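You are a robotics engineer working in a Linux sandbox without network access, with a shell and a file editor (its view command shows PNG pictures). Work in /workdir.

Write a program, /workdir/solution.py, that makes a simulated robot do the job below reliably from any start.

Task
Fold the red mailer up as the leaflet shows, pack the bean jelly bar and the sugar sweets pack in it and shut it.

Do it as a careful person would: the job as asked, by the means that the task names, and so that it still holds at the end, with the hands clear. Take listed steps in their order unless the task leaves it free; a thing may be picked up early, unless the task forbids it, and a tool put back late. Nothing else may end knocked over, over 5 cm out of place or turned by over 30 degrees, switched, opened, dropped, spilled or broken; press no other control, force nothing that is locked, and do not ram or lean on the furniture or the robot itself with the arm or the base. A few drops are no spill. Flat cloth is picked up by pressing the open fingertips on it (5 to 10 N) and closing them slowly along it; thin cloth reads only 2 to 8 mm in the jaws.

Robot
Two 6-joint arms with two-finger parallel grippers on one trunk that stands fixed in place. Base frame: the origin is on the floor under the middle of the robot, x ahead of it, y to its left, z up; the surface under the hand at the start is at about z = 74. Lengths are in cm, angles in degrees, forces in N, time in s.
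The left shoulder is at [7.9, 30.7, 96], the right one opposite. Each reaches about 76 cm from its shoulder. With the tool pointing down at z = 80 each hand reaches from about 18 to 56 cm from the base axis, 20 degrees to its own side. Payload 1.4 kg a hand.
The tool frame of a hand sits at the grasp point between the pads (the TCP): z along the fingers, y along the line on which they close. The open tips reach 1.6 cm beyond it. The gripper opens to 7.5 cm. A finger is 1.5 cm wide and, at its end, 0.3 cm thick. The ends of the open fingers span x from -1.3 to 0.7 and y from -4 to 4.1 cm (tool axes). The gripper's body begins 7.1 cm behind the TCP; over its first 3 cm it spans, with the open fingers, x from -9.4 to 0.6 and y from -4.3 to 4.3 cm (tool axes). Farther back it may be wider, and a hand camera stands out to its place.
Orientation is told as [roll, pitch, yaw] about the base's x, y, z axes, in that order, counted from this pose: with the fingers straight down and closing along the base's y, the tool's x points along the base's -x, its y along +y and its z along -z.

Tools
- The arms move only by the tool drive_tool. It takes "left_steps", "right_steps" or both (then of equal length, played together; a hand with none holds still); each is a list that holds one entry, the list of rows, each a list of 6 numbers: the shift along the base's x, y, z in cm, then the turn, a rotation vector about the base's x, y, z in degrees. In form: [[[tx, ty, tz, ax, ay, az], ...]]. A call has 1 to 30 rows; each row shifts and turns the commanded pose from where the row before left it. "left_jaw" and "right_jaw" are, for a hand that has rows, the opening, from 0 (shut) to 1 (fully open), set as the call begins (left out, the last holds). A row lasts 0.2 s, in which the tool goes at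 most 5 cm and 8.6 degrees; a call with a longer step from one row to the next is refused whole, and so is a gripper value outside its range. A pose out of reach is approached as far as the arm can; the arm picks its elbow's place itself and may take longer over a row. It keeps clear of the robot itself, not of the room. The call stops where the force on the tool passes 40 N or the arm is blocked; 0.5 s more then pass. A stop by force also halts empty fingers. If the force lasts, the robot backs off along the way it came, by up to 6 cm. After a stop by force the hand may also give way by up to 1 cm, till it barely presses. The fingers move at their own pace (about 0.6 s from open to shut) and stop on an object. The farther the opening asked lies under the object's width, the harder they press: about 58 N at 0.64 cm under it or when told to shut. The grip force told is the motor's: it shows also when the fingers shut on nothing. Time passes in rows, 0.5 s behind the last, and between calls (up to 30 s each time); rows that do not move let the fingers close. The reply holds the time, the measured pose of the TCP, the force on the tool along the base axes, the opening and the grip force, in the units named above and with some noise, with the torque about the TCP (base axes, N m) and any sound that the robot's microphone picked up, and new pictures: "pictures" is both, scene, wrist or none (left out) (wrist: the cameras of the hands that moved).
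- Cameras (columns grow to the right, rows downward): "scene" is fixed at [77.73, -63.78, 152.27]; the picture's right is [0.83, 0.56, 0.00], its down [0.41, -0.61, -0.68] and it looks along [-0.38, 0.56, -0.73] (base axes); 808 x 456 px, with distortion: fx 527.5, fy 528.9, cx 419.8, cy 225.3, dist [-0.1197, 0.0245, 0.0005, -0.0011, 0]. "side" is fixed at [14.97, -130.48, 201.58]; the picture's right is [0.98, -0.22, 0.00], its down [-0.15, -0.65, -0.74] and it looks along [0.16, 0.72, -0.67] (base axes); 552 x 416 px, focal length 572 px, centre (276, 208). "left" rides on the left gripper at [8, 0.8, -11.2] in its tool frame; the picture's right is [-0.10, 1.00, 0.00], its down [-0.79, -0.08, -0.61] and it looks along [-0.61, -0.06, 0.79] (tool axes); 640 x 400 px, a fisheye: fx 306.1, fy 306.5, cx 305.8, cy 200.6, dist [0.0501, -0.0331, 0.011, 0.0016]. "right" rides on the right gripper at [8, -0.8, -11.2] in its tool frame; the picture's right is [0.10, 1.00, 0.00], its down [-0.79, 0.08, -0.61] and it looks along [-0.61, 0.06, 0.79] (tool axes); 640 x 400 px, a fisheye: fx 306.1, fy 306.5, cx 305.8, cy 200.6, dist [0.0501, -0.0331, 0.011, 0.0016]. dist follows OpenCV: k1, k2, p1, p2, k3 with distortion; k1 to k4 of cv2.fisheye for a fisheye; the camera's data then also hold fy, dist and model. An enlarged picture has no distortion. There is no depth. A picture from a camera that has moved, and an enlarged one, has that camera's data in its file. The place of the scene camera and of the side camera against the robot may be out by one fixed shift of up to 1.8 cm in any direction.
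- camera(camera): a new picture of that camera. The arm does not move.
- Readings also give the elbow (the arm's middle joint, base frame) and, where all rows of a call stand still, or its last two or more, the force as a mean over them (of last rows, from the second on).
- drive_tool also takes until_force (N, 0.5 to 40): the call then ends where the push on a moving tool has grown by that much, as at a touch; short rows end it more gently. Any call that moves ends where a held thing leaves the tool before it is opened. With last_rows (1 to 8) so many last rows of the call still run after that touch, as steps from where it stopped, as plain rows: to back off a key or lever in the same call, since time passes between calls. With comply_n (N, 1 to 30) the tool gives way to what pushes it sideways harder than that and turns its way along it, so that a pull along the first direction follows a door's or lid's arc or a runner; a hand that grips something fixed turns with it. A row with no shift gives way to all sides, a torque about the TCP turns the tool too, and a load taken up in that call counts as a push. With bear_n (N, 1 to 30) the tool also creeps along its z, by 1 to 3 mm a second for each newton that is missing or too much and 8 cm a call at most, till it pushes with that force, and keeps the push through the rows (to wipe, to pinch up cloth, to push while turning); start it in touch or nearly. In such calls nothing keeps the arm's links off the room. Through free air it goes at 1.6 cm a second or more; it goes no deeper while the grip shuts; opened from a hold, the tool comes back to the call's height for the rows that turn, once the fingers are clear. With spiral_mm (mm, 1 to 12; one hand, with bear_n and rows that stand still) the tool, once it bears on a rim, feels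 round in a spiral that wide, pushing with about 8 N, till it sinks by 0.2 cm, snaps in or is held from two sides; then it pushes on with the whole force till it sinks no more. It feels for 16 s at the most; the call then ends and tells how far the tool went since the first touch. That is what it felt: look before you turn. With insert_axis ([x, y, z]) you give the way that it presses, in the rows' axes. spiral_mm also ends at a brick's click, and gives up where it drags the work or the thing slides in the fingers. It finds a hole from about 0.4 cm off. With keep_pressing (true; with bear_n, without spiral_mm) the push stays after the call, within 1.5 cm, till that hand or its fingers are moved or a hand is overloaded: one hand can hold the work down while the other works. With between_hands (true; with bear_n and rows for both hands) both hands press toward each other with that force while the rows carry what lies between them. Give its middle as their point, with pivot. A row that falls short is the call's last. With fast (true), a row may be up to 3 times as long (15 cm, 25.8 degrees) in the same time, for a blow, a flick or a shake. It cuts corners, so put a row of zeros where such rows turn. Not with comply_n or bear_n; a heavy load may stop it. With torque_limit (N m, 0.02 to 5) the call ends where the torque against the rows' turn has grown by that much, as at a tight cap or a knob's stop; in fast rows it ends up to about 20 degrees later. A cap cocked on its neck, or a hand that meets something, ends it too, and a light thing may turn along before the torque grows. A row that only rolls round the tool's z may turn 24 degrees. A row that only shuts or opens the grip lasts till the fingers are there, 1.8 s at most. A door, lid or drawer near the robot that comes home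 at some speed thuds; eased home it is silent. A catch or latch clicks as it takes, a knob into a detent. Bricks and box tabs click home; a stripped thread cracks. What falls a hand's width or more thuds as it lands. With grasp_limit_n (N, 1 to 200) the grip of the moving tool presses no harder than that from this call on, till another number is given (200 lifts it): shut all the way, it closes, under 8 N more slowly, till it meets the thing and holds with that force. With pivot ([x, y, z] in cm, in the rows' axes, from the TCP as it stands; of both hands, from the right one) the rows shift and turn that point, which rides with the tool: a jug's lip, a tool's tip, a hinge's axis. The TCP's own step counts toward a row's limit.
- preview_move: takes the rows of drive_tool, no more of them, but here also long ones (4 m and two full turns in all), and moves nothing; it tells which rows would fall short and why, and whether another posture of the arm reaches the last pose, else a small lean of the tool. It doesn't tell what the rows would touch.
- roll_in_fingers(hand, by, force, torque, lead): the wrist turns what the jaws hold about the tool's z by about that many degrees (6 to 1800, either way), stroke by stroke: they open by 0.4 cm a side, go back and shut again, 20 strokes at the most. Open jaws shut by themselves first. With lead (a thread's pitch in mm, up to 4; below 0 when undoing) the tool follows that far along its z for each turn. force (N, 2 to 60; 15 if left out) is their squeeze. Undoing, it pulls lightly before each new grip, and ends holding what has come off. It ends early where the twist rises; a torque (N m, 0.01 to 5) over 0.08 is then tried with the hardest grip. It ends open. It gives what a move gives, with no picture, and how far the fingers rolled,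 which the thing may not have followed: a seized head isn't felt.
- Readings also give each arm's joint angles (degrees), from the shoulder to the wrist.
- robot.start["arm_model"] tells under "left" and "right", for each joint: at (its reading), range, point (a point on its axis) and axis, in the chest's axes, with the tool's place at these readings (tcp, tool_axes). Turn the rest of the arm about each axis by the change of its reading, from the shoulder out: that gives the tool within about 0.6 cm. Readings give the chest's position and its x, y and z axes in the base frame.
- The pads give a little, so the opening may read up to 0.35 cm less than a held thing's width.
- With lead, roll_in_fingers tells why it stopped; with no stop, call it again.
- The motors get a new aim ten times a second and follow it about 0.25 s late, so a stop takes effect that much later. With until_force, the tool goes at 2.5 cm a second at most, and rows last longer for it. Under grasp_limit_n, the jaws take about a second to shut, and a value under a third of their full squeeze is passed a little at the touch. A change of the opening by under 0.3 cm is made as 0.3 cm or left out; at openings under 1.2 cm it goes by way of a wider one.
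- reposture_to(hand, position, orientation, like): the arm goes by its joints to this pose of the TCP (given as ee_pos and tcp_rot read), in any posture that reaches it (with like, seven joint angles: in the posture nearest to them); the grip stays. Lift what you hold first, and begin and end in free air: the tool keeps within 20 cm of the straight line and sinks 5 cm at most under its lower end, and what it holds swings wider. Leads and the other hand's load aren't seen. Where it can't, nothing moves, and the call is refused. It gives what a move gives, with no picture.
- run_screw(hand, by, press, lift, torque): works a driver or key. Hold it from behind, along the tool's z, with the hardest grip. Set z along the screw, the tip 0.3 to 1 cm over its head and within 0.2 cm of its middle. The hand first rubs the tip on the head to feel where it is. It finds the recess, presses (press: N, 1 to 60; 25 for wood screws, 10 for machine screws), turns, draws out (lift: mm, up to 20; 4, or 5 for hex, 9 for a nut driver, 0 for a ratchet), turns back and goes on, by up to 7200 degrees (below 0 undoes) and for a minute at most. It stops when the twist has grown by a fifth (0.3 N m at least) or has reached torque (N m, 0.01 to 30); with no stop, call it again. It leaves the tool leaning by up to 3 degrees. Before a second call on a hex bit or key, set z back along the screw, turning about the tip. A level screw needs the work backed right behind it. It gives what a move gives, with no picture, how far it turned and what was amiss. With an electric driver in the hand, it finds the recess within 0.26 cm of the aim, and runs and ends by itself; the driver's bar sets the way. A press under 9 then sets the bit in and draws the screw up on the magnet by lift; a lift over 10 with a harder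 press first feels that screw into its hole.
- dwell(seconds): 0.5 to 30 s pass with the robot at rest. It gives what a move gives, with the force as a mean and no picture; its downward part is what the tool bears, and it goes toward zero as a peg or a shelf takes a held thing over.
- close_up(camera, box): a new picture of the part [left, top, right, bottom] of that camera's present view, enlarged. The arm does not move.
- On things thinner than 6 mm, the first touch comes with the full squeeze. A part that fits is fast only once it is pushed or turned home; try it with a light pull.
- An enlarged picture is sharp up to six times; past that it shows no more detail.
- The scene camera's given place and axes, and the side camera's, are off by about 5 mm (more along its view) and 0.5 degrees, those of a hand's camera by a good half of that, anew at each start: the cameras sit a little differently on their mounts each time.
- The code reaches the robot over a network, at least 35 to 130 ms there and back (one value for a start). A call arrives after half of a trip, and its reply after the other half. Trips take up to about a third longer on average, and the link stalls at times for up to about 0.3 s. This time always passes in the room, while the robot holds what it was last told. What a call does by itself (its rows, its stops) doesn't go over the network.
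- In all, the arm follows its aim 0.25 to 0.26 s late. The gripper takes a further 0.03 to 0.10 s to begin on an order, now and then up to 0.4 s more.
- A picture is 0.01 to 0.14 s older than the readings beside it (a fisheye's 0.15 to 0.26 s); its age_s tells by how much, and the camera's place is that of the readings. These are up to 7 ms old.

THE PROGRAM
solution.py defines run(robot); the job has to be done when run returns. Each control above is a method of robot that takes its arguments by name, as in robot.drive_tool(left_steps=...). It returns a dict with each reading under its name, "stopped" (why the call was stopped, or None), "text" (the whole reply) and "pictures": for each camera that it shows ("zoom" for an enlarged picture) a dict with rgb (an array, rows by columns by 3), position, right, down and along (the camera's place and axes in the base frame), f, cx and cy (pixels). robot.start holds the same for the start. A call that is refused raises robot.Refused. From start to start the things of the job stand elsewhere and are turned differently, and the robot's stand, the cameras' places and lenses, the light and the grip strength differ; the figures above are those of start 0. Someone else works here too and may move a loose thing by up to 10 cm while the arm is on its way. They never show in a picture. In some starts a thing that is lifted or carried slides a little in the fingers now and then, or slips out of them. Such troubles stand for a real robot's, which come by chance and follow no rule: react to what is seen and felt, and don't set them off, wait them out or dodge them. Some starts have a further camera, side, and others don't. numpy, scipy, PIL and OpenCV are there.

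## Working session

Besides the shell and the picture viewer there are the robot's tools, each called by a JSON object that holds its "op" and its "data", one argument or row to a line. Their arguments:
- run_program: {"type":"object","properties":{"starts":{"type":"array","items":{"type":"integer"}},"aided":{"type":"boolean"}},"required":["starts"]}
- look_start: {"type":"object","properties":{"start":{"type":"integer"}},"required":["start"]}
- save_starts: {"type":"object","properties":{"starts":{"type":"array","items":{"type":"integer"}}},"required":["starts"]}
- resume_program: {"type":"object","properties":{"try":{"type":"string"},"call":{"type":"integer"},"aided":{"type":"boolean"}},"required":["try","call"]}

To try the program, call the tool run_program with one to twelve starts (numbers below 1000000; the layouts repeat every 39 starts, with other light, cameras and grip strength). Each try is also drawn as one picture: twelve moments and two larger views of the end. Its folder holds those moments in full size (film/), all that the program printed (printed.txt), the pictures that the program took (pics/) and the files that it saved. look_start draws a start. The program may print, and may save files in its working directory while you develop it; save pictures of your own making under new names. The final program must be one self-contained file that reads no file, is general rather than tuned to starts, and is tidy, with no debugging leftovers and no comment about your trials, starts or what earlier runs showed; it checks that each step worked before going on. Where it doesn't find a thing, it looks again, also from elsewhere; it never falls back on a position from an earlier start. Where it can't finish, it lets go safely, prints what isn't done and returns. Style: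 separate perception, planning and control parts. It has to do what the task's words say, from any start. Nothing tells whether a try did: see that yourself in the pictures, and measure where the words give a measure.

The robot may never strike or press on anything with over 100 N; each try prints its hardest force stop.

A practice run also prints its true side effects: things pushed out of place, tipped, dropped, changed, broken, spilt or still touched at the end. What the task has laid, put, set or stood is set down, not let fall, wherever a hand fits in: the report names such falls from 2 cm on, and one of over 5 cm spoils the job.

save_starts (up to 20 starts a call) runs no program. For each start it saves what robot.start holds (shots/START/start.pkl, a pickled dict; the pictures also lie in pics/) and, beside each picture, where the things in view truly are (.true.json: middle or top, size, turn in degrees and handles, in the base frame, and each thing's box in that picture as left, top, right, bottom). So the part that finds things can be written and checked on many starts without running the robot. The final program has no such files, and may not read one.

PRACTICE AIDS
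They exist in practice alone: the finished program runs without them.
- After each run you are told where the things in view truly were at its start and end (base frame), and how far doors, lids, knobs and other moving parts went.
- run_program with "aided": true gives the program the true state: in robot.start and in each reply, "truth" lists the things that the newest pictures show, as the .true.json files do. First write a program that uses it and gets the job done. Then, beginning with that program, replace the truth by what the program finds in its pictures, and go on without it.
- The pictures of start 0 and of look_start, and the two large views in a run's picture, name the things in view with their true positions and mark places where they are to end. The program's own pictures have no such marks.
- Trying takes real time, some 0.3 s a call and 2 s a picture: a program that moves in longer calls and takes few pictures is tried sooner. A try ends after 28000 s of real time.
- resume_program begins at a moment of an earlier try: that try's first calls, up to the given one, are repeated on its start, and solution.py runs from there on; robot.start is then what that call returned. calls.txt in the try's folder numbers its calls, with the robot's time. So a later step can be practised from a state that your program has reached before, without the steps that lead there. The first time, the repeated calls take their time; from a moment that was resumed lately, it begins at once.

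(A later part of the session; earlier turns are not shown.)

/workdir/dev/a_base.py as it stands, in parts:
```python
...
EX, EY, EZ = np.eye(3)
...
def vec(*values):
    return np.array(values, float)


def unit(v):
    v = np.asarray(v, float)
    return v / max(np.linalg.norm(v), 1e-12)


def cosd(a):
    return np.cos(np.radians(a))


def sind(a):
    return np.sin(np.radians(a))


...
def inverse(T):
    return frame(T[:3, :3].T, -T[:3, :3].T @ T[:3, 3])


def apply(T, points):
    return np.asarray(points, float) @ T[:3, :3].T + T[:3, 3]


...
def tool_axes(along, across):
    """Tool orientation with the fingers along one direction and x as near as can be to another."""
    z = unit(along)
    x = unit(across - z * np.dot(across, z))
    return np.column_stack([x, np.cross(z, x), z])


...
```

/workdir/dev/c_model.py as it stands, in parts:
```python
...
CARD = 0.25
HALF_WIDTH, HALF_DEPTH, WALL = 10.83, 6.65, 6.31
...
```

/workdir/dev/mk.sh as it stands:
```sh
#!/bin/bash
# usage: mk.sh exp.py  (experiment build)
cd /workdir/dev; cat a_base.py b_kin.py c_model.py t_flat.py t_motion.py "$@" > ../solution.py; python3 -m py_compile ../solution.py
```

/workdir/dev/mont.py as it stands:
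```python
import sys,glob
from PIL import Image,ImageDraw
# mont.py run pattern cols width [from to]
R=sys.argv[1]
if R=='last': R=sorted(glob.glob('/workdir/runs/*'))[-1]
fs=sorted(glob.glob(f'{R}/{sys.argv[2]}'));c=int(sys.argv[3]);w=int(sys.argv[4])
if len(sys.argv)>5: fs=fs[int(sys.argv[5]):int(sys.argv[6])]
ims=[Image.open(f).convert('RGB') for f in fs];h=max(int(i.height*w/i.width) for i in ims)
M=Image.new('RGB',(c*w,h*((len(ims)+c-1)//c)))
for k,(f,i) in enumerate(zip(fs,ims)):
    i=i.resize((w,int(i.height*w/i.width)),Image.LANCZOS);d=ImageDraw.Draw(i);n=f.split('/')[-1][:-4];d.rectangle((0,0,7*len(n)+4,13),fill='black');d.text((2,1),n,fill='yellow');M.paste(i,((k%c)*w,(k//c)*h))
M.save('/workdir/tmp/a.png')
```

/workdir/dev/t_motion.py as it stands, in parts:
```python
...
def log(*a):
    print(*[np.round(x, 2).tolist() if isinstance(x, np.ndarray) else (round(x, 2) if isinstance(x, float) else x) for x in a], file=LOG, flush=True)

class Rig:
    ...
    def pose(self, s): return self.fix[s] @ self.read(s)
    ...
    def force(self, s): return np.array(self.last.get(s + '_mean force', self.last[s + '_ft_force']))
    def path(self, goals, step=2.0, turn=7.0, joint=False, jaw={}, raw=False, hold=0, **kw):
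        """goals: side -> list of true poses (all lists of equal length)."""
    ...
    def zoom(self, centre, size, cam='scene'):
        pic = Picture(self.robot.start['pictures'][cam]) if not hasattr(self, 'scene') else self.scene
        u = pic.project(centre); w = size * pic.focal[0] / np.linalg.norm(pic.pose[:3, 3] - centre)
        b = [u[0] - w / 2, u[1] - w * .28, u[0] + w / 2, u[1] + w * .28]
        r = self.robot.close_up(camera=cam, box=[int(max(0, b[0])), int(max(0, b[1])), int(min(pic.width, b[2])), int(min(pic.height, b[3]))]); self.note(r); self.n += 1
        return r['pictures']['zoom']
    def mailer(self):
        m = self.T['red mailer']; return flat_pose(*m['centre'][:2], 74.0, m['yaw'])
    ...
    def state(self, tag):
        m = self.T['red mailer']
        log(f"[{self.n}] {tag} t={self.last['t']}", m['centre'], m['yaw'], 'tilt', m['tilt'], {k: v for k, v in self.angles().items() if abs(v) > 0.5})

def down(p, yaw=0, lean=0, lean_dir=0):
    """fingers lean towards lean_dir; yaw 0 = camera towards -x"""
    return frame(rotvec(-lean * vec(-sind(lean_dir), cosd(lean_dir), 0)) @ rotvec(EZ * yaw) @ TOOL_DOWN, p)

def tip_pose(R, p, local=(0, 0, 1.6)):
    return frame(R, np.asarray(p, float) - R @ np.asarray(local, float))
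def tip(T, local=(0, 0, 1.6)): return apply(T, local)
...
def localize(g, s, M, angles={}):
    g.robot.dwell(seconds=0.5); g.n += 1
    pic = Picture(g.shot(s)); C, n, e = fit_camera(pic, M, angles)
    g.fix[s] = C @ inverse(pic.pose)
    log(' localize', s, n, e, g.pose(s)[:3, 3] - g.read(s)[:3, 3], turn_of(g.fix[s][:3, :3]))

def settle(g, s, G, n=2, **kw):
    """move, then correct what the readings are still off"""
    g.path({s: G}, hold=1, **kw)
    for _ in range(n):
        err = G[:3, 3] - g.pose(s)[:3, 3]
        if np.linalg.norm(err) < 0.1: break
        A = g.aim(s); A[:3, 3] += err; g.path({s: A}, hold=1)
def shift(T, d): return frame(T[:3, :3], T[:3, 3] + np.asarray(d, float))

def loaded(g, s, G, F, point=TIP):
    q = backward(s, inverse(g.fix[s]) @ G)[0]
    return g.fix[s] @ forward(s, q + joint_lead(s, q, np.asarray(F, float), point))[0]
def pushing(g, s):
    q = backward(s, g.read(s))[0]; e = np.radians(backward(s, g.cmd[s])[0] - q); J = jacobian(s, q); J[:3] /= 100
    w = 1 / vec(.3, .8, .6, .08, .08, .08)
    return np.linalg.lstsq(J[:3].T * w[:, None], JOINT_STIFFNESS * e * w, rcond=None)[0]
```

```bash
cd /workdir; R=$(ls -d runs/*|tail -1); cat $R/log.txt; python3 dev/mont.py last 'pics/*zoom.png' 4 400 0 16
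```

```text
 localize left 116 0.4 [0.31, 1.31, -0.99] [1.85, 3.76, -0.97]
[-0.64, -0.15, 20.39] [-0.07, -0.04, -21.79] [0.1, 2.64, -0.71]
 localize right 69 0.37 [0.44, -0.38, -0.3] [-0.56, -1.26, 3.52]
[13] push t=23.8 [44.3, -0.7, 74.1] -84.0 tilt 0 {}
       [5.49, -12.02, 0.06] [1.89, -10.2, 0.66] [0.07, 8.71, -0.94]
[15] 20 t=26.8 [44.3, -0.7, 74.1] -84.0 tilt 0 {}
       [3.98, -6.84, 3.36] [-0.34, -0.65, -1.59] [-0.03, -0.35, 1.6]
[17] 60 t=29.7 [44.3, -0.7, 74.1] -84.0 tilt 0 {}
       [4.72, -6.37, 6.13] [1.4, -2.59, -0.15] [0.15, 0.15, -1.21]
[19] free t=32.9 [44.3, -0.7, 74.1] -84.0 tilt 0 {}
       [6.33, -14.31, 1.7] [-1.44, 2.36, -1.06] [-0.83, -0.44, 1.83]
[20] later t=32.9 [44.3, -0.7, 74.1] -84.0 tilt 0 {}
       [6.33, -14.31, 1.7] [-1.44, 2.36, -1.06] [-0.83, -0.44, 1.83]
[22] to 90 t=49.0 [44.3, -0.7, 74.1] -84.0 tilt 0 {}
       [5.47, -4.99, 4.72] [-2.54, 4.05, -1.47] [-0.37, -0.02, 1.22]
[24] free t=52.7 [44.3, -0.7, 74.1] -84.0 tilt 0 {}
       [6.26, -13.94, 1.57] [-2.02, 3.63, -1.76] [-0.64, -0.19, 1.72]
[25] later t=52.7 [44.3, -0.7, 74.1] -84.0 tilt 0 {}
       [6.26, -13.94, 1.57] [-2.02, 3.63, -1.76] [-0.64, -0.19, 1.72]
[27] to 110 t=69.7 [44.3, -0.7, 74.1] -84.0 tilt 0 {}
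       [5.67, -4.34, 4.22] [-2.57, 2.92, -1.72] [-0.32, -0.59, 1.67]
[28] held t=69.7 [44.3, -0.7, 74.1] -84.0 tilt 0 {}
       [5.67, -4.34, 4.22] [-2.57, 2.92, -1.72] [-0.32, -0.59, 1.67]
[30] free t=84.8 [44.3, -0.7, 74.1] -84.0 tilt 0 {}
       [6.29, -13.86, 1.63] [-1.99, 3.36, -1.58] [-0.77, -0.24, 1.08]
[31] later t=84.8 [44.3, -0.7, 74.1] -84.0 tilt 0 {}
       [6.29, -13.86, 1.63] [-1.99, 3.36, -1.58] [-0.77, -0.24, 1.08]
[34] to 130 t=103.1 [44.3, -0.7, 74.1] -84.0 tilt 0 {}
       [5.76, -3.73, 3.43] [0.11, 0.49, 1.33] [-0.16, -0.28, 1.08]
[36] free t=107.9 [44.3, -0.7, 74.1] -84.0 tilt 0 {}
       [6.22, -13.96, 1.41] [-2.75, 3.47, -1.67] [-0.63, -0.16, 1.86]
[37] later t=107.9 [44.3, -0.7, 74.1] -84.0 tilt 0 {}
       [6.22, -13.96, 1.41] [-2.75, 3.47, -1.67] [-0.63, -0.16, 1.86]
[38] later t=107.9 [44.3, -0.7, 74.1] -84.0 tilt 0 {}
       [6.22, -13.96, 1.41] [-2.75, 3.47, -1.67] [-0.63, -0.16, 1.86]
```

View /workdir/tmp/a.png

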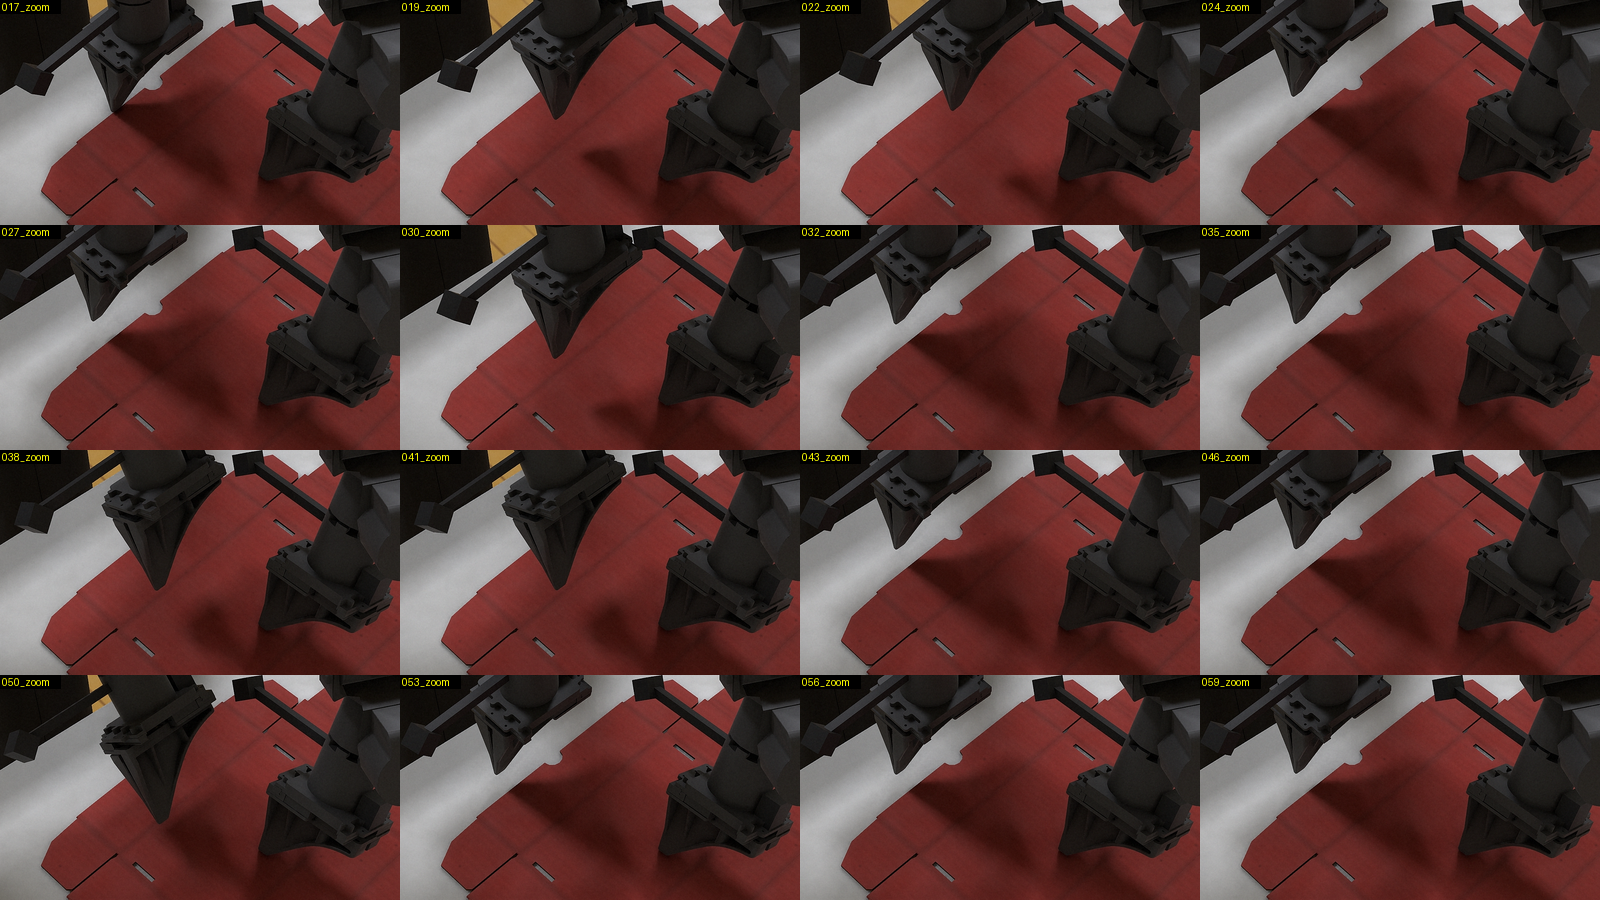

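```bash
cd /workdir; cat > dev/e8.py <<'E'
def run(robot):
    g = Rig(robot); M = g.mailer(); X, Y = M[:3, 0], M[:3, 1]; Mi = inverse(M)
    RL = tool_axes(unit(-EZ + 0.6 * X + 0.1 * Y), -Y)
    H = tip_pose(RL, apply(M, [3, 5.5, CARD]))
    g.path({'left': shift(H, [0, 0, 9]), 'right': down(apply(M, [14, -14, 16]))}, joint=True, step=4, jaw={'left': 0, 'right': 1})
    localize(g, 'left', M)
    settle(g, 'left', shift(H, [0, 0, 0.6]))
    g.path({'left': [H, loaded(g, 'left', H, -28 * EZ - 2 * Y)]}, step=.7, hold=3)
    log(g.force('left'), pushing(g, 'left'), apply(Mi, tip(g.pose('left'))))
    s = 'right'
    def Rof(lean): return tool_axes(-cosd(lean) * EZ + sind(lean) * Y, X)
    loc = vec(0, -np.sign(Rof(0)[:, 1] @ Y) * 3.75, 1.6)
    def rep(tag):
        g.zoom(apply(M, [0, -5, 3]), 40); g.state(tag); log('      ', apply(Mi, tip(g.pose(s), loc)), g.force(s) @ M[:3, :3], pushing(g, s) @ M[:3, :3])
    def at(y, z, lean=10): return tip_pose(Rof(lean), apply(M, [5, y, z]), loc)
    def arc(a, r, lean=10): return at(-HALF_DEPTH - r * cosd(a), r * sind(a), lean)
    def edge(a, N, T): return loaded(g, s, arc(a, 6.3), N * (cosd(a) * Y - sind(a) * EZ) + T * (sind(a) * Y + cosd(a) * EZ), loc)
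    g.path({s: at(-14, 9)}, joint=True, step=4)
    localize(g, s, M)
    settle(g, s, at(-13.7, .6))
    g.path({s: [at(-13.7, 0), loaded(g, s, at(-13.7, 0), -5 * EZ, loc), edge(0, 10, -5)]}, step=.5, hold=2); rep('push')
    for a, N, T in ((0, 10, 1), (3, 10, 3), (10, 9, 3), (20, 7, 3), (35, 5, 3), (50, 4, 3), (65, 3, 3)):
        g.path({s: [edge(a, N, T)]}, step=.3, hold=2); rep(f'{a}')
    g.path({s: [at(-11, 4.5), at(-13.5, 3.0)]}, step=1, hold=2); rep('free')
    robot.dwell(seconds=10); rep('later')
    for a, lean in ((90, 15), (110, 30), (130, 45)):
        def face(b): return loaded(g, s, arc(b, 4.5, min(lean, max(10, b - 80))), 3 * (sind(b) * Y + cosd(b) * EZ), loc)
        g.path({s: [at(-13.5, 1.0)] + [face(b) for b in range(30, a + 1, 10)]}, step=.7, hold=2); rep(f'to {a}')
        if a == 110: robot.dwell(seconds=10); rep('held')
        g.path({s: [arc(b, 4.5, min(lean, max(10, b - 80))) for b in range(a, 50, -10)] + [at(-12.5, 3)]}, step=1, hold=2); rep('free')
        robot.dwell(seconds=10); rep('later')
    robot.dwell(seconds=30); rep('later')
E
dev/mk.sh e8.py
```

```text
(no output)
```

{"op": "run_program", "data": {
  "starts": [12],
  "aided": true
}}

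```text
start 12: the program ran to its end; ended at 160 s after 56 calls; force stops 0; side effects: gift is still touched; picture: runs/013_start12/film.png
truly, at the start (base frame, cm): red mailer middle [43.7, -1.0, 74.1], turned -86.0 degrees; bean jelly bar middle [51.2, 23.9, 74.9], turned 130.0 degrees; red mailer inside top [44.1, -1.0, 74.3], turned -86.0 degrees; sugar sweets pack middle [42.2, -33.6, 74.9], turned 109.0 degrees; red mailer right front ear middle [34.9, -15.1, 74.1], turned to -0.0 degrees (shut 90.0, open 0.0); red mailer left front ear middle [33.3, 11.9, 74.1], turned to -0.0 degrees (shut 90.0, open 0.0); red mailer left wall top middle [42.7, 16.5, 74.1], turned to 0.0 degrees (shut 90.0, open 0.0); red mailer left inner wall middle [42.5, 19.9, 74.1], turned to 0.0 degrees (shut 90.0, open 0.0); red mailer left outer wall middle [42.9, 13.0, 74.1], turned to 0.0 degrees (shut 90.0, open 0.0); red mailer front wall middle [34.0, -1.6, 74.1], turned to 0.0 degrees (shut 90.0, open 0.0); red mailer right outer wall middle [44.6, -15.0, 74.1], turned to 0.0 degrees (shut 90.0, open 0.0); red mailer right wall top middle [44.8, -18.5, 74.1], turned to 0.0 degrees (shut 90.0, open 0.0); red mailer right inner wall middle [45.0, -21.9, 74.1], turned to 0.0 degrees (shut 90.0, open 0.0); red mailer left back ear middle [52.6, 13.1, 74.1], turned to 0.0 degrees (shut 90.0, open 0.0); red mailer right back ear middle [54.2, -13.9, 74.1], turned to 0.0 degrees (shut 90.0, open 0.0); red mailer back wall middle [53.5, -0.4, 74.1], turned to -0.0 degrees (shut 90.0, open 0.0)
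truly, at the end (base frame, cm): red mailer middle [45.3, -1.3, 74.1], turned -85.0 degrees; bean jelly bar middle [51.7, 24.1, 74.9], turned 130.0 degrees; red mailer inside top [45.7, -1.3, 74.3], turned -85.0 degrees; sugar sweets pack middle [42.2, -33.6, 74.9], turned 109.0 degrees; red mailer back wall middle [55.1, -0.5, 74.1], turned to -0.0 degrees (shut 90.0, open 0.0); red mailer front wall middle [35.6, -2.1, 74.1], turned to -0.0 degrees (shut 90.0, open 0.0); red mailer right front ear middle [36.8, -15.5, 74.2], turned to 0.0 degrees (shut 90.0, open 0.0); red mailer right back ear middle [56.1, -13.9, 74.2], turned to 0.0 degrees (shut 90.0, open 0.0); red mailer right outer wall middle [46.5, -15.2, 74.1], turned to -0.0 degrees (shut 90.0, open 0.0); red mailer lid middle [64.7, 0.3, 74.1], turned to 0.0 degrees (shut 90.0, open 0.0); red mailer left back ear middle [53.9, 12.9, 74.2], turned to 0.0 degrees (shut 90.0, open 0.0); red mailer left outer wall middle [44.2, 12.7, 74.2], turned to 0.0 degrees (shut 90.0, open 0.0); red mailer right wall top middle [46.7, -18.7, 74.1], turned to 0.0 degrees (shut 90.0, open 0.0); red mailer left front ear middle [34.6, 11.4, 74.2], turned to 0.0 degrees (shut 90.0, open 0.0); red mailer right lid wing middle [65.8, -11.7, 74.2], turned to 0.0 degrees (shut 90.0, open 0.0); red mailer left wall top middle [43.9, 16.1, 74.2], turned to 0.0 degrees (shut 90.0, open 0.0)
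truly, parts that move: red mailer right front ear turns from 90 (shut) to 0 (open) degrees: -0 at the start, -0 to -0 on the way, 0 at the end; red mailer left front ear turns from 90 (shut) to 0 (open) degrees: -0 at the start, -0 to -0 on the way, 0 at the end; red mailer left wall top turns from 90 (shut) to 0 (open) degrees: 0 at the start, 0 to 0 on the way, 0 at the end; red mailer left inner wall turns from 90 (shut) to 0 (open) degrees: 0 at the start, 0 to 0 on the way, 0 at the end; red mailer left outer wall turns from 90 (shut) to 0 (open) degrees: 0 at the start, 0 to 0 on the way, 0 at the end; red mailer front wall turns from 90 (shut) to 0 (open) degrees: 0 at the start, 0 to 0 on the way, -0 at the end; red mailer right outer wall turns from 90 (shut) to 0 (open) degrees: 0 at the start, 0 to 0 on the way, -0 at the end; red mailer right wall top turns from 90 (shut) to 0 (open) degrees: 0 at the start, 0 to 0 on the way, 0 at the end
```

```bash
cd /workdir; R=$(ls -d runs/*|tail -1); cat $R/log.txt; python3 dev/mont.py last 'pics/*zoom.png' 4 400 0 20
```

```text
 localize left 121 0.37 [0.27, 1.38, -1.02] [1.95, 3.73, -1.0]
  stopped: stopped in row 30 (left hand): the arm was blocked (hand on something outside); the commanded pose is now the measured one
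[-5.7, 3.2, 3.5] [0.0, 0.0, 0.0] [2.36, 4.65, 0.0]
 localize right 125 0.33 [0.67, -0.54, -0.23] [-1.21, -1.19, 3.62]
[15] push t=29.8 [45.3, -1.0, 74.2] -86.0 tilt 0 {}
       [4.7, -10.84, -0.16] [3.45, -8.98, 0.94] [-0.31, 7.67, -3.56]
[17] 0 t=31.9 [45.4, -1.1, 74.2] -85.0 tilt 0 {}
       [4.78, -10.67, -0.04] [2.87, -7.73, -3.2] [-0.49, 6.62, 0.32]
[19] 3 t=33.7 [45.5, -1.2, 74.2] -85.0 tilt 0 {}
       [5.0, -10.39, 0.22] [3.29, -7.53, -5.13] [-0.89, 6.17, 0.79]
[21] 10 t=35.4 [45.5, -1.2, 74.2] -85.0 tilt 0 {}
       [5.1, -10.45, 0.42] [1.34, -4.91, -6.68] [-0.84, 5.03, 1.2]
[23] 20 t=37.3 [45.5, -1.2, 74.2] -85.0 tilt 0 {}
       [5.35, -10.85, 0.9] [-0.82, -2.76, -6.79] [-0.8, 3.67, 1.6]
[25] 35 t=39.3 [45.5, -1.2, 74.2] -85.0 tilt 0 {}
       [5.78, -11.51, 1.87] [0.74, -5.14, -7.78] [-0.79, 3.59, 2.52]
[27] 50 t=41.2 [45.5, -1.2, 74.2] -85.0 tilt 0 {}
       [6.22, -11.86, 2.76] [1.53, -7.61, -7.07] [-0.73, 4.66, 2.61]
[29] 65 t=43.1 [45.5, -1.2, 74.2] -85.0 tilt 0 {}
       [6.47, -11.99, 3.36] [1.45, -8.5, -6.89] [-0.07, 5.29, 2.32]
[31] free t=45.9 [45.5, -1.2, 74.2] -85.0 tilt 0 {}
       [4.81, -13.84, 2.3] [-2.27, 2.99, -1.0] [0.72, -0.12, 0.57]
[32] later t=45.9 [45.5, -1.2, 74.2] -85.0 tilt 0 {}
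       [4.81, -13.84, 2.3] [-2.27, 2.99, -1.0] [0.72, -0.12, 0.57]
[34] to 90 t=60.8 [45.5, -1.2, 74.2] -85.0 tilt 0 {}
       [5.93, -12.01, 2.68] [1.23, -9.61, -3.7] [3.33, 6.4, -0.12]
[36] free t=64.0 [45.5, -1.2, 74.2] -85.0 tilt 0 {}
       [4.81, -15.41, 1.74] [-2.46, 3.21, -1.35] [3.72, 2.27, -2.67]
[37] later t=64.0 [45.5, -1.2, 74.1] -85.0 tilt 0 {}
       [4.81, -15.41, 1.74] [-2.46, 3.21, -1.35] [3.72, 2.27, -2.67]
[39] to 110 t=81.2 [45.5, -1.2, 74.1] -85.0 tilt 0 {}
       [5.76, -9.78, 1.51] [-4.27, 0.25, -6.24] [4.67, 11.82, -10.75]
[40] held t=81.2 [45.5, -1.2, 74.1] -85.0 tilt 0 {}
       [5.76, -9.78, 1.51] [-4.27, 0.25, -6.24] [4.67, 11.82, -10.75]
[42] free t=95.7 [45.5, -1.2, 74.1] -85.0 tilt 0 {}
       [4.91, -15.45, 1.84] [-2.91, 3.24, -1.02] [3.67, 2.08, -2.1]
[43] later t=95.7 [45.4, -1.2, 74.1] -85.0 tilt 0 {}
       [4.91, -15.45, 1.84] [-2.91, 3.24, -1.02] [3.67, 2.08, -2.1]
[46] to 130 t=114.3 [45.4, -1.2, 74.1] -85.0 tilt 0 {}
       [4.78, -6.28, 2.33] [-1.17, 1.48, -0.65] [4.16, 14.85, -13.86]
[48] free t=118.5 [45.4, -1.3, 74.1] -85.0 tilt 0 {}
       [4.57, -14.95, 2.19] [-2.0, 1.82, -1.22] [3.93, 1.95, -4.31]
[49] later t=118.5 [45.3, -1.3, 74.1] -85.0 tilt 0 {}
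       [4.57, -14.95, 2.19] [-2.0, 1.82, -1.22] [3.93, 1.95, -4.31]
[50] later t=118.5 [45.3, -1.3, 74.1] -85.0 tilt 0 {}
       [4.57, -14.95, 2.19] [-2.0, 1.82, -1.22] [3.93, 1.95, -4.31]
```

View /workdir/tmp/a.png

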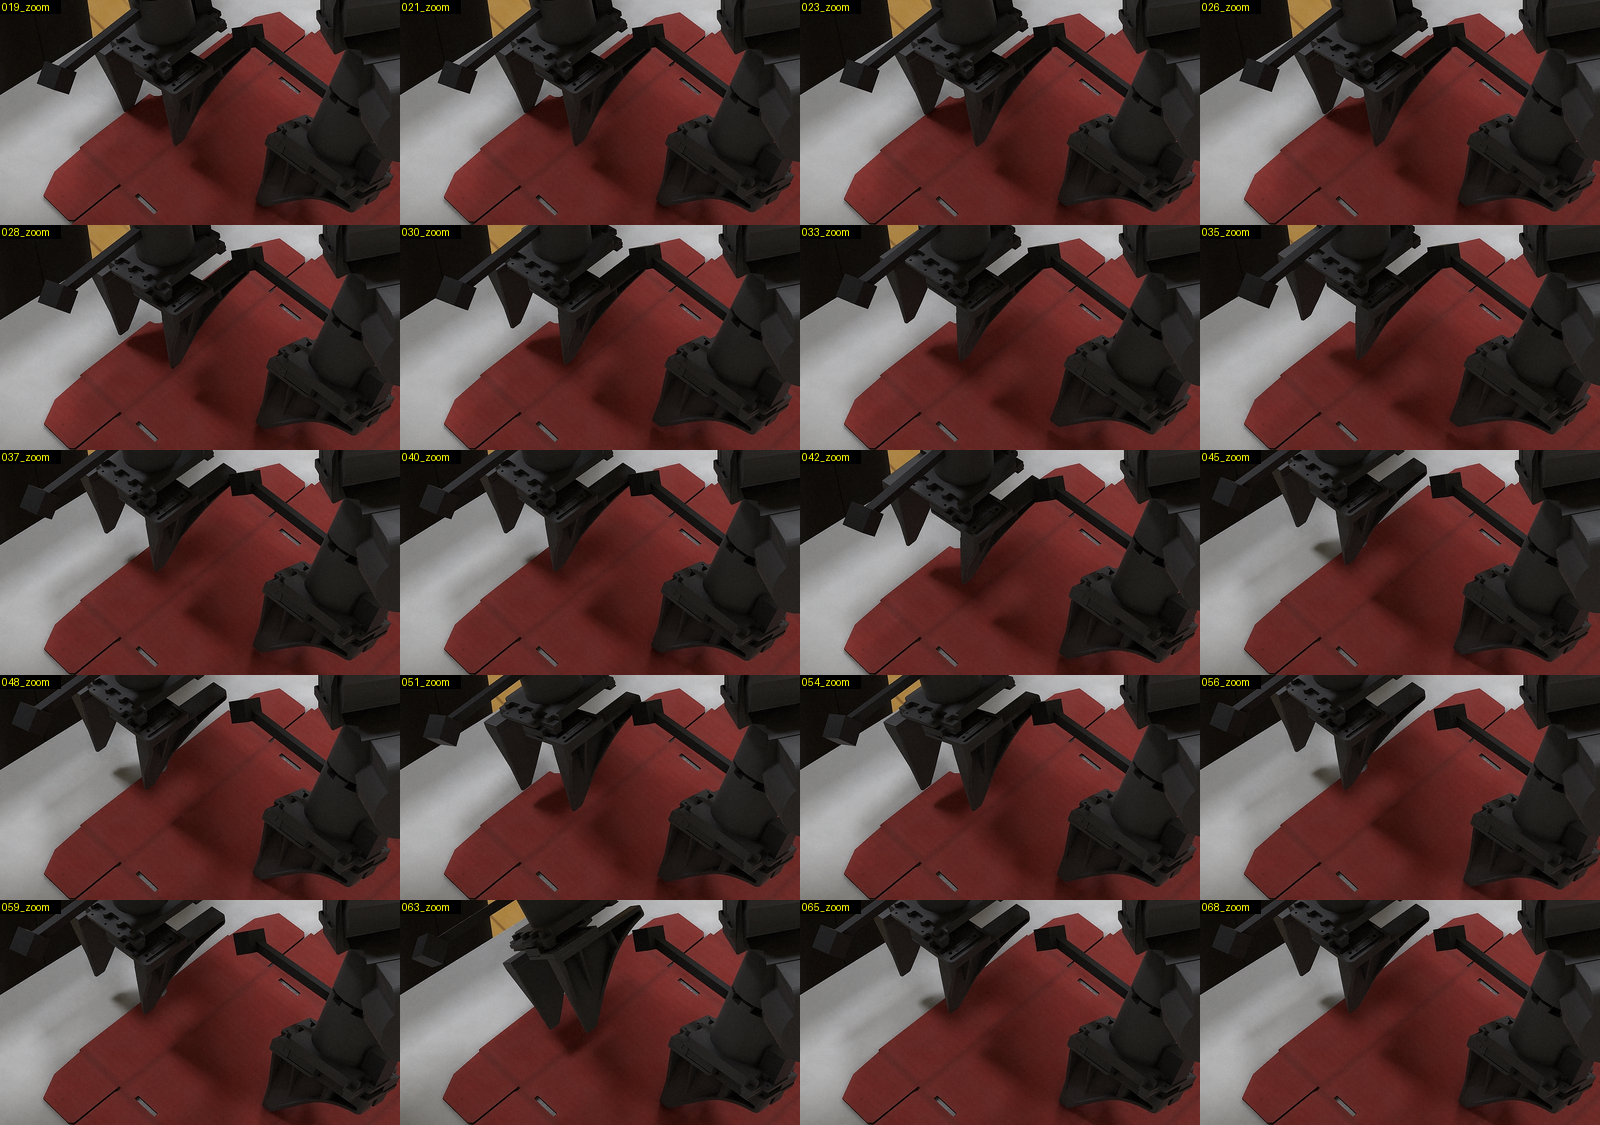

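```bash
cd /workdir; ls; ls dev tmp runs; cat dev/a_base.py dev/b_kin.py dev/c_model.py
```

```text
__pycache__
dev
pics
runs
shots
solution.py
start0
tmp
dev:
a_base.py
b_kin.py
c_model.py
cam.py
e1.py
e2.py
e3.py
e4.py
e5.py
e6.py
e7.py
e8.py
lib.py
mk.sh
mont.py
t_flat.py
t_motion.py

runs:
003_start3
004_start3
005_start12
005_start8
006_start12
007_start11
008_start12
009_start12
010_start8
011_start8
012_start12
013_start12

tmp:
a.png
cal.py
cal2.py
geo.py
grip.py
kin.py
log.txt
m0.png
m1.png
outline.py
q.py
rect.png
rect.py
stiff.py
stiff2.py
stiff3.py
t1.py
tab.py
import numpy as np
import cv2
from scipy.spatial.transform import Rotation

# ----------------------------------------------------------------------------
# Geometry helpers
# ----------------------------------------------------------------------------
EX, EY, EZ = np.eye(3)
TOOL_DOWN = np.diag([-1.0, 1.0, -1.0])
SIDES = ("left", "right")


def vec(*values):
    return np.array(values, float)


def unit(v):
    v = np.asarray(v, float)
    return v / max(np.linalg.norm(v), 1e-12)


def cosd(a):
    return np.cos(np.radians(a))


def sind(a):
    return np.sin(np.radians(a))


def wrap(a):
    return (a + 180.0) % 360.0 - 180.0


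def heading(v):
    return float(np.degrees(np.arctan2(v[1], v[0])))


def rotvec(v):
    """Rotation matrix of a rotation vector in degrees."""
    return cv2.Rodrigues(np.radians(np.asarray(v, float)))[0]


def turn_of(R):
    """Rotation vector in degrees of a rotation matrix."""
    return Rotation.from_matrix(R).as_rotvec(degrees=True)


def frame(R=None, p=None):
    T = np.eye(4)
    if R is not None:
        T[:3, :3] = R
    if p is not None:
        T[:3, 3] = p
    return T


def inverse(T):
    return frame(T[:3, :3].T, -T[:3, :3].T @ T[:3, 3])


def apply(T, points):
    return np.asarray(points, float) @ T[:3, :3].T + T[:3, 3]


def turn_about(point, turn):
    """Rigid motion that turns about an axis through a point."""
    R = rotvec(turn)
    return frame(R, point - R @ point)


def flat_pose(x, y, z, yaw):
    return frame(rotvec(EZ * yaw), (x, y, z))


def tool_axes(along, across):
    """Tool orientation with the fingers along one direction and x as near as can be to another."""
    z = unit(along)
    x = unit(across - z * np.dot(across, z))
    return np.column_stack([x, np.cross(z, x), z])


def blend(A, B, s):
    """The pose a share s of the way from A to B."""
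    R = rotvec(turn_of(B[:3, :3] @ A[:3, :3].T) * s) @ A[:3, :3]
    return frame(R, A[:3, 3] + (B[:3, 3] - A[:3, 3]) * s)


def read_pose(reply, side):
    R = Rotation.from_euler("xyz", reply[side + "_tcp_rot"], degrees=True).as_matrix()
    return frame(R @ TOOL_DOWN, reply[side + "_ee_pos"])


# ----------------------------------------------------------------------------
# Cameras
# ----------------------------------------------------------------------------
class Picture:
    """A picture with its lens and its pose (columns: right, down, along)."""

    def __init__(self, data):
        self.rgb = np.ascontiguousarray(data["rgb"])
        self.height, self.width = self.rgb.shape[:2]
        R = np.column_stack([data["right"], data["down"], data["along"]])
        u, _, vt = np.linalg.svd(R)
        self.pose = frame(u @ vt, data["position"])
        self.focal = vec(data["f"], data.get("fy", data["f"]))
        self.centre = vec(data["cx"], data["cy"])
        self.model = data.get("model")
        self.dist = np.asarray(data.get("dist", np.zeros(5)), float)

    def pixels(self, local):
        """Pixels of points given in the camera's own axes."""
        x, y, z = local[..., 0], local[..., 1], local[..., 2]
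        k = self.dist
        if self.model == "fisheye":
            r = np.hypot(x, y) + 1e-9
            t = np.minimum(np.arctan2(r, z), 1.6)
            t2 = t * t
            s = t * (1 + t2 * (k[0] + t2 * (k[1] + t2 * (k[2] + t2 * k[3])))) / r
            a, b = x * s, y * s
        else:
            z = np.maximum(z, 1e-3)
            a, b = x / z, y / z
            r2 = np.minimum(a * a + b * b, 1.5)
            s = 1 + r2 * (k[0] + r2 * (k[1] + r2 * k[4]))
            a, b = (a * s + 2 * k[2] * a * b + k[3] * (r2 + 2 * a * a),
                    b * s + k[2] * (r2 + 2 * b * b) + 2 * k[3] * a * b)
        return np.stack([a, b], -1) * self.focal + self.centre

    def project(self, points, pose=None):
        return self.pixels(apply(inverse(self.pose if pose is None else pose), points))

    def rays(self, pixels):
        """Unit rays of pixels, in the camera's own axes."""
        q = (np.asarray(pixels, float).reshape(-1, 2) - self.centre) / self.focal
        k = self.dist
        if self.model == "fisheye":
            r = np.linalg.norm(q, axis=1) + 1e-9
            t = r.copy()
            for _ in range(8):
                t2 = t * t
                t = r / (1 + t2 * (k[0] + t2 * (k[1] + t2 * (k[2] + t2 * k[3]))))
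            return np.column_stack([q * (np.sin(t) / r)[:, None], np.cos(t)])
        flat = cv2.undistortPoints(q.reshape(-1, 1, 2), np.eye(3), k).reshape(-1, 2)
        d = np.column_stack([flat, np.ones(len(flat))])
        return d / np.linalg.norm(d, axis=1)[:, None]

    def on_level(self, pixels, z):
        """Where the rays of pixels meet the level plane at height z."""
        d = self.rays(pixels) @ self.pose[:3, :3].T
        eye = self.pose[:3, 3]
        return eye + d * ((z - eye[2]) / np.minimum(d[:, 2], -1e-3))[:, None]


# ----------------------------------------------------------------------------
# The arms: kinematics and shape
# ----------------------------------------------------------------------------
MIRROR = {"left": 1.0, "right": -1.0}
ARM_ROOT = {"left": vec(6.0, 30.0, 96.0), "right": vec(6.0, -30.0, 96.0)}
SHOULDER_OUT, UPPER_ARM, FOREARM, FOREARM_BEND = 2.0, 26.4, 25.22, 13.76
WRIST_LINK, HAND_LENGTH, HAND_CRANK = 7.4, 16.63, 4.4
JOINT_RANGE = np.array([[-148, 173], [-88, 118], [2, 175], [-88, 88], [2, 178], [-118, 118]], float)


def read_joints(reply, side):
    return np.delete(np.array(reply[side + "_joint angles"], float), 2)


def forward(side, q):
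    """Tool pose and the points shoulder, elbow, end of forearm and wrist for six joint angles."""
    s = MIRROR[side]
    out = vec(cosd(q[0]), -s * sind(q[0]), 0.0)
    across = np.cross(EZ, out)

    def leaning(angle):
        return sind(angle) * out + cosd(angle) * EZ

    shoulder = ARM_ROOT[side] + SHOULDER_OUT * out
    elbow = shoulder + UPPER_ARM * leaning(q[1])
    knuckle = elbow + FOREARM * leaning(q[1] + q[2] - FOREARM_BEND)
    pitch = q[1] + q[2] + q[3]
    wrist = knuckle + WRIST_LINK * leaning(pitch)
    z = cosd(q[4] - 90) * leaning(pitch) + s * sind(q[4] - 90) * across
    x = rotvec(-s * q[5] * z) @ leaning(pitch + 90)
    tool = frame(np.column_stack([x, np.cross(z, x), z]), wrist + HAND_LENGTH * z + HAND_CRANK * x)
    return tool, np.array([shoulder, elbow, knuckle, wrist])


def backward(side, tool):
    """Joint angles for a tool pose, and how many degrees they stay inside their ranges (below 0: out of reach)."""
    s = MIRROR[side]
    x, z = tool[:3, 0], tool[:3, 2]
    w = tool[:3, 3] - HAND_LENGTH * z - HAND_CRANK * x - ARM_ROOT[side]
    azimuth = np.arctan2(w[1], w[0])
    out = vec(np.cos(azimuth), np.sin(azimuth), 0.0)
    across = vec(-out[1], out[0], 0.0)
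    pitch = np.arctan2(z @ out, z[2]) % (2 * np.pi)
    swing = np.degrees(np.arcsin(np.clip(s * (z @ across), -1, 1)))
    r = np.hypot(w[0], w[1]) - SHOULDER_OUT - WRIST_LINK * np.sin(pitch)
    h = w[2] - WRIST_LINK * np.cos(pitch)
    span = np.hypot(r, h)
    c = (span ** 2 - UPPER_ARM ** 2 - FOREARM ** 2) / (2 * UPPER_ARM * FOREARM)
    bend = np.arccos(np.clip(c, -1, 1))
    lean = np.arctan2(r, h) - np.arctan2(FOREARM * np.sin(bend), UPPER_ARM + FOREARM * np.cos(bend))
    back = np.cos(pitch) * out - np.sin(pitch) * EZ
    roll = np.degrees(np.arctan2(-s * (x @ np.cross(z, back)), x @ back))
    q2, q3 = np.degrees(lean), np.degrees(bend) + FOREARM_BEND
    q = vec(-s * np.degrees(azimuth), q2, q3, np.degrees(pitch) - q2 - q3, 90 + swing, roll)
    slack = min(np.min(q - JOINT_RANGE[:, 0]), np.min(JOINT_RANGE[:, 1] - q),
                5.0 * (UPPER_ARM + FOREARM - 0.3 - span))
    return q, float(slack)


def jacobian(side, q):
    """Shift (cm) and turn (radians) of the tool for each radian of each joint."""
    tool = forward(side, q)[0]
    columns = []
    for step in np.eye(6) * 0.01:
        moved = forward(side, q + step)[0]
        spin = moved[:3, :3] @ tool[:3, :3].T
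        columns.append(np.r_[moved[:3, 3] - tool[:3, 3], spin[2, 1], spin[0, 2], spin[1, 0]])
    return np.array(columns).T / np.radians(0.01)


JOINT_STIFFNESS = vec(80.0, 80.0, 80.0, 10.0, 10.0, 10.0)
TIP = vec(0.0, 0.0, 1.6)


def joint_lead(side, q, force, point=TIP):
    """Degrees by which the aim of the soft joints must lead for a point of the tool to push with a force."""
    arm = forward(side, q)[0][:3, :3] @ point
    torque = jacobian(side, q).T @ np.r_[force, np.cross(arm, force)] / 100.0
    return np.degrees(torque / JOINT_STIFFNESS)


# ----------------------------------------------------------------------------
# The mailer. Its frame: origin under the middle of the floor panel, x to its
# right, y to its back (the lid), z up. Outlines are those of the flat blank.
# ----------------------------------------------------------------------------
CARD = 0.25
HALF_WIDTH, HALF_DEPTH, WALL = 10.83, 6.65, 6.31
EAR_X, RIM_X, INNER_X, INNER_END = 10.5, 17.13, 17.81, 23.9
LID_Y, TUCK_Y, TUCK_END, WING_X = 12.96, 25.9, 31.7, 9.7


class Panel:
    def __init__(self, name, parent, point, axis, outline):
        self.name, self.parent = name, parent
        self.point = vec(point[0], point[1], CARD / 2)
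        self.axis = vec(axis[0], axis[1], 0.0)
        outline = np.array(outline, float)
        following = np.roll(outline, -1, 0)
        if np.sum(outline[:, 0] * following[:, 1] - outline[:, 1] * following[:, 0]) < 0:
            outline = outline[::-1]
        self.outline = outline


def build_panels():
    def both(half):
        return half + [(-x, y) for x, y in half[::-1]]

    front = [(EAR_X, -HALF_DEPTH), (EAR_X, -LID_Y), (1.05, -LID_Y), (0.95, -12.4), (0.5, -11.98)]
    tuck = [(9.2, TUCK_Y), (9.2, 29.8), (9.0, 30.55), (8.5, 31.15), (7.85, 31.55), (7.1, TUCK_END)]
    panels = [
        Panel("floor", None, (0, 0), (1, 0), both([(HALF_WIDTH, -HALF_DEPTH), (HALF_WIDTH, HALF_DEPTH)])),
        Panel("front", "floor", (0, -HALF_DEPTH), (-1, 0), both(front)),
        Panel("back", "floor", (0, HALF_DEPTH), (1, 0), both([(EAR_X, HALF_DEPTH), (EAR_X, LID_Y)])),
        Panel("lid", "back", (0, LID_Y), (1, 0), both([(WING_X, LID_Y), (WING_X, TUCK_Y)])),
        Panel("tuck", "lid", (0, TUCK_Y), (1, 0), both(tuck)),
    ]
    ear = [(EAR_X, 6.95), (16.3, 6.95), (16.65, 7.4), (16.65, 11.15), (14.2, 12.5), (EAR_X, 12.75)]
    wing = [(WING_X, 13.15), (11.3, 13.8), (12.45, 14.75), (13.45, 15.95), (14.6, 17.85), (15.05, 18.9),
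            (15.05, 23.45), (WING_X, 25.35)]

    def strip(x0, y0, x1, y1):
        return [(x0, -y0), (x1, -y1), (x1, y1), (x0, y0)]

    for s, tag in ((1, "R"), (-1, "L")):
        for name, parent, hinge, outline in (
                ("front_ear", "front", EAR_X, [(x, -y) for x, y in ear]),
                ("back_ear", "back", EAR_X, ear),
                ("outer", "floor", HALF_WIDTH, strip(HALF_WIDTH, 6.75, RIM_X, 6.75)),
                ("rim", "outer" + tag, RIM_X, strip(RIM_X, 6.35, INNER_X, 6.33)),
                ("inner", "rim" + tag, INNER_X, strip(INNER_X, 6.33, INNER_END, 6.05)),
                ("wing", "lid", WING_X, wing)):
            panels.append(Panel(name + tag, parent, (s * hinge, 0), (0, -s), [(s * x, y) for x, y in outline]))
    return {panel.name: panel for panel in panels}


PANELS = build_panels()
HINGES = [name for name in PANELS if name != "floor"]


def panel_frames(pose, angles):
    """For each panel, the motion that takes its points of the flat blank to where they are now."""
    frames = {"floor": pose}
    for name in HINGES:
        panel = PANELS[name]
        frames[name] = frames[panel.parent] @ turn_about(panel.point, panel.axis * angles.get(name, 0.0))
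    return frames
```

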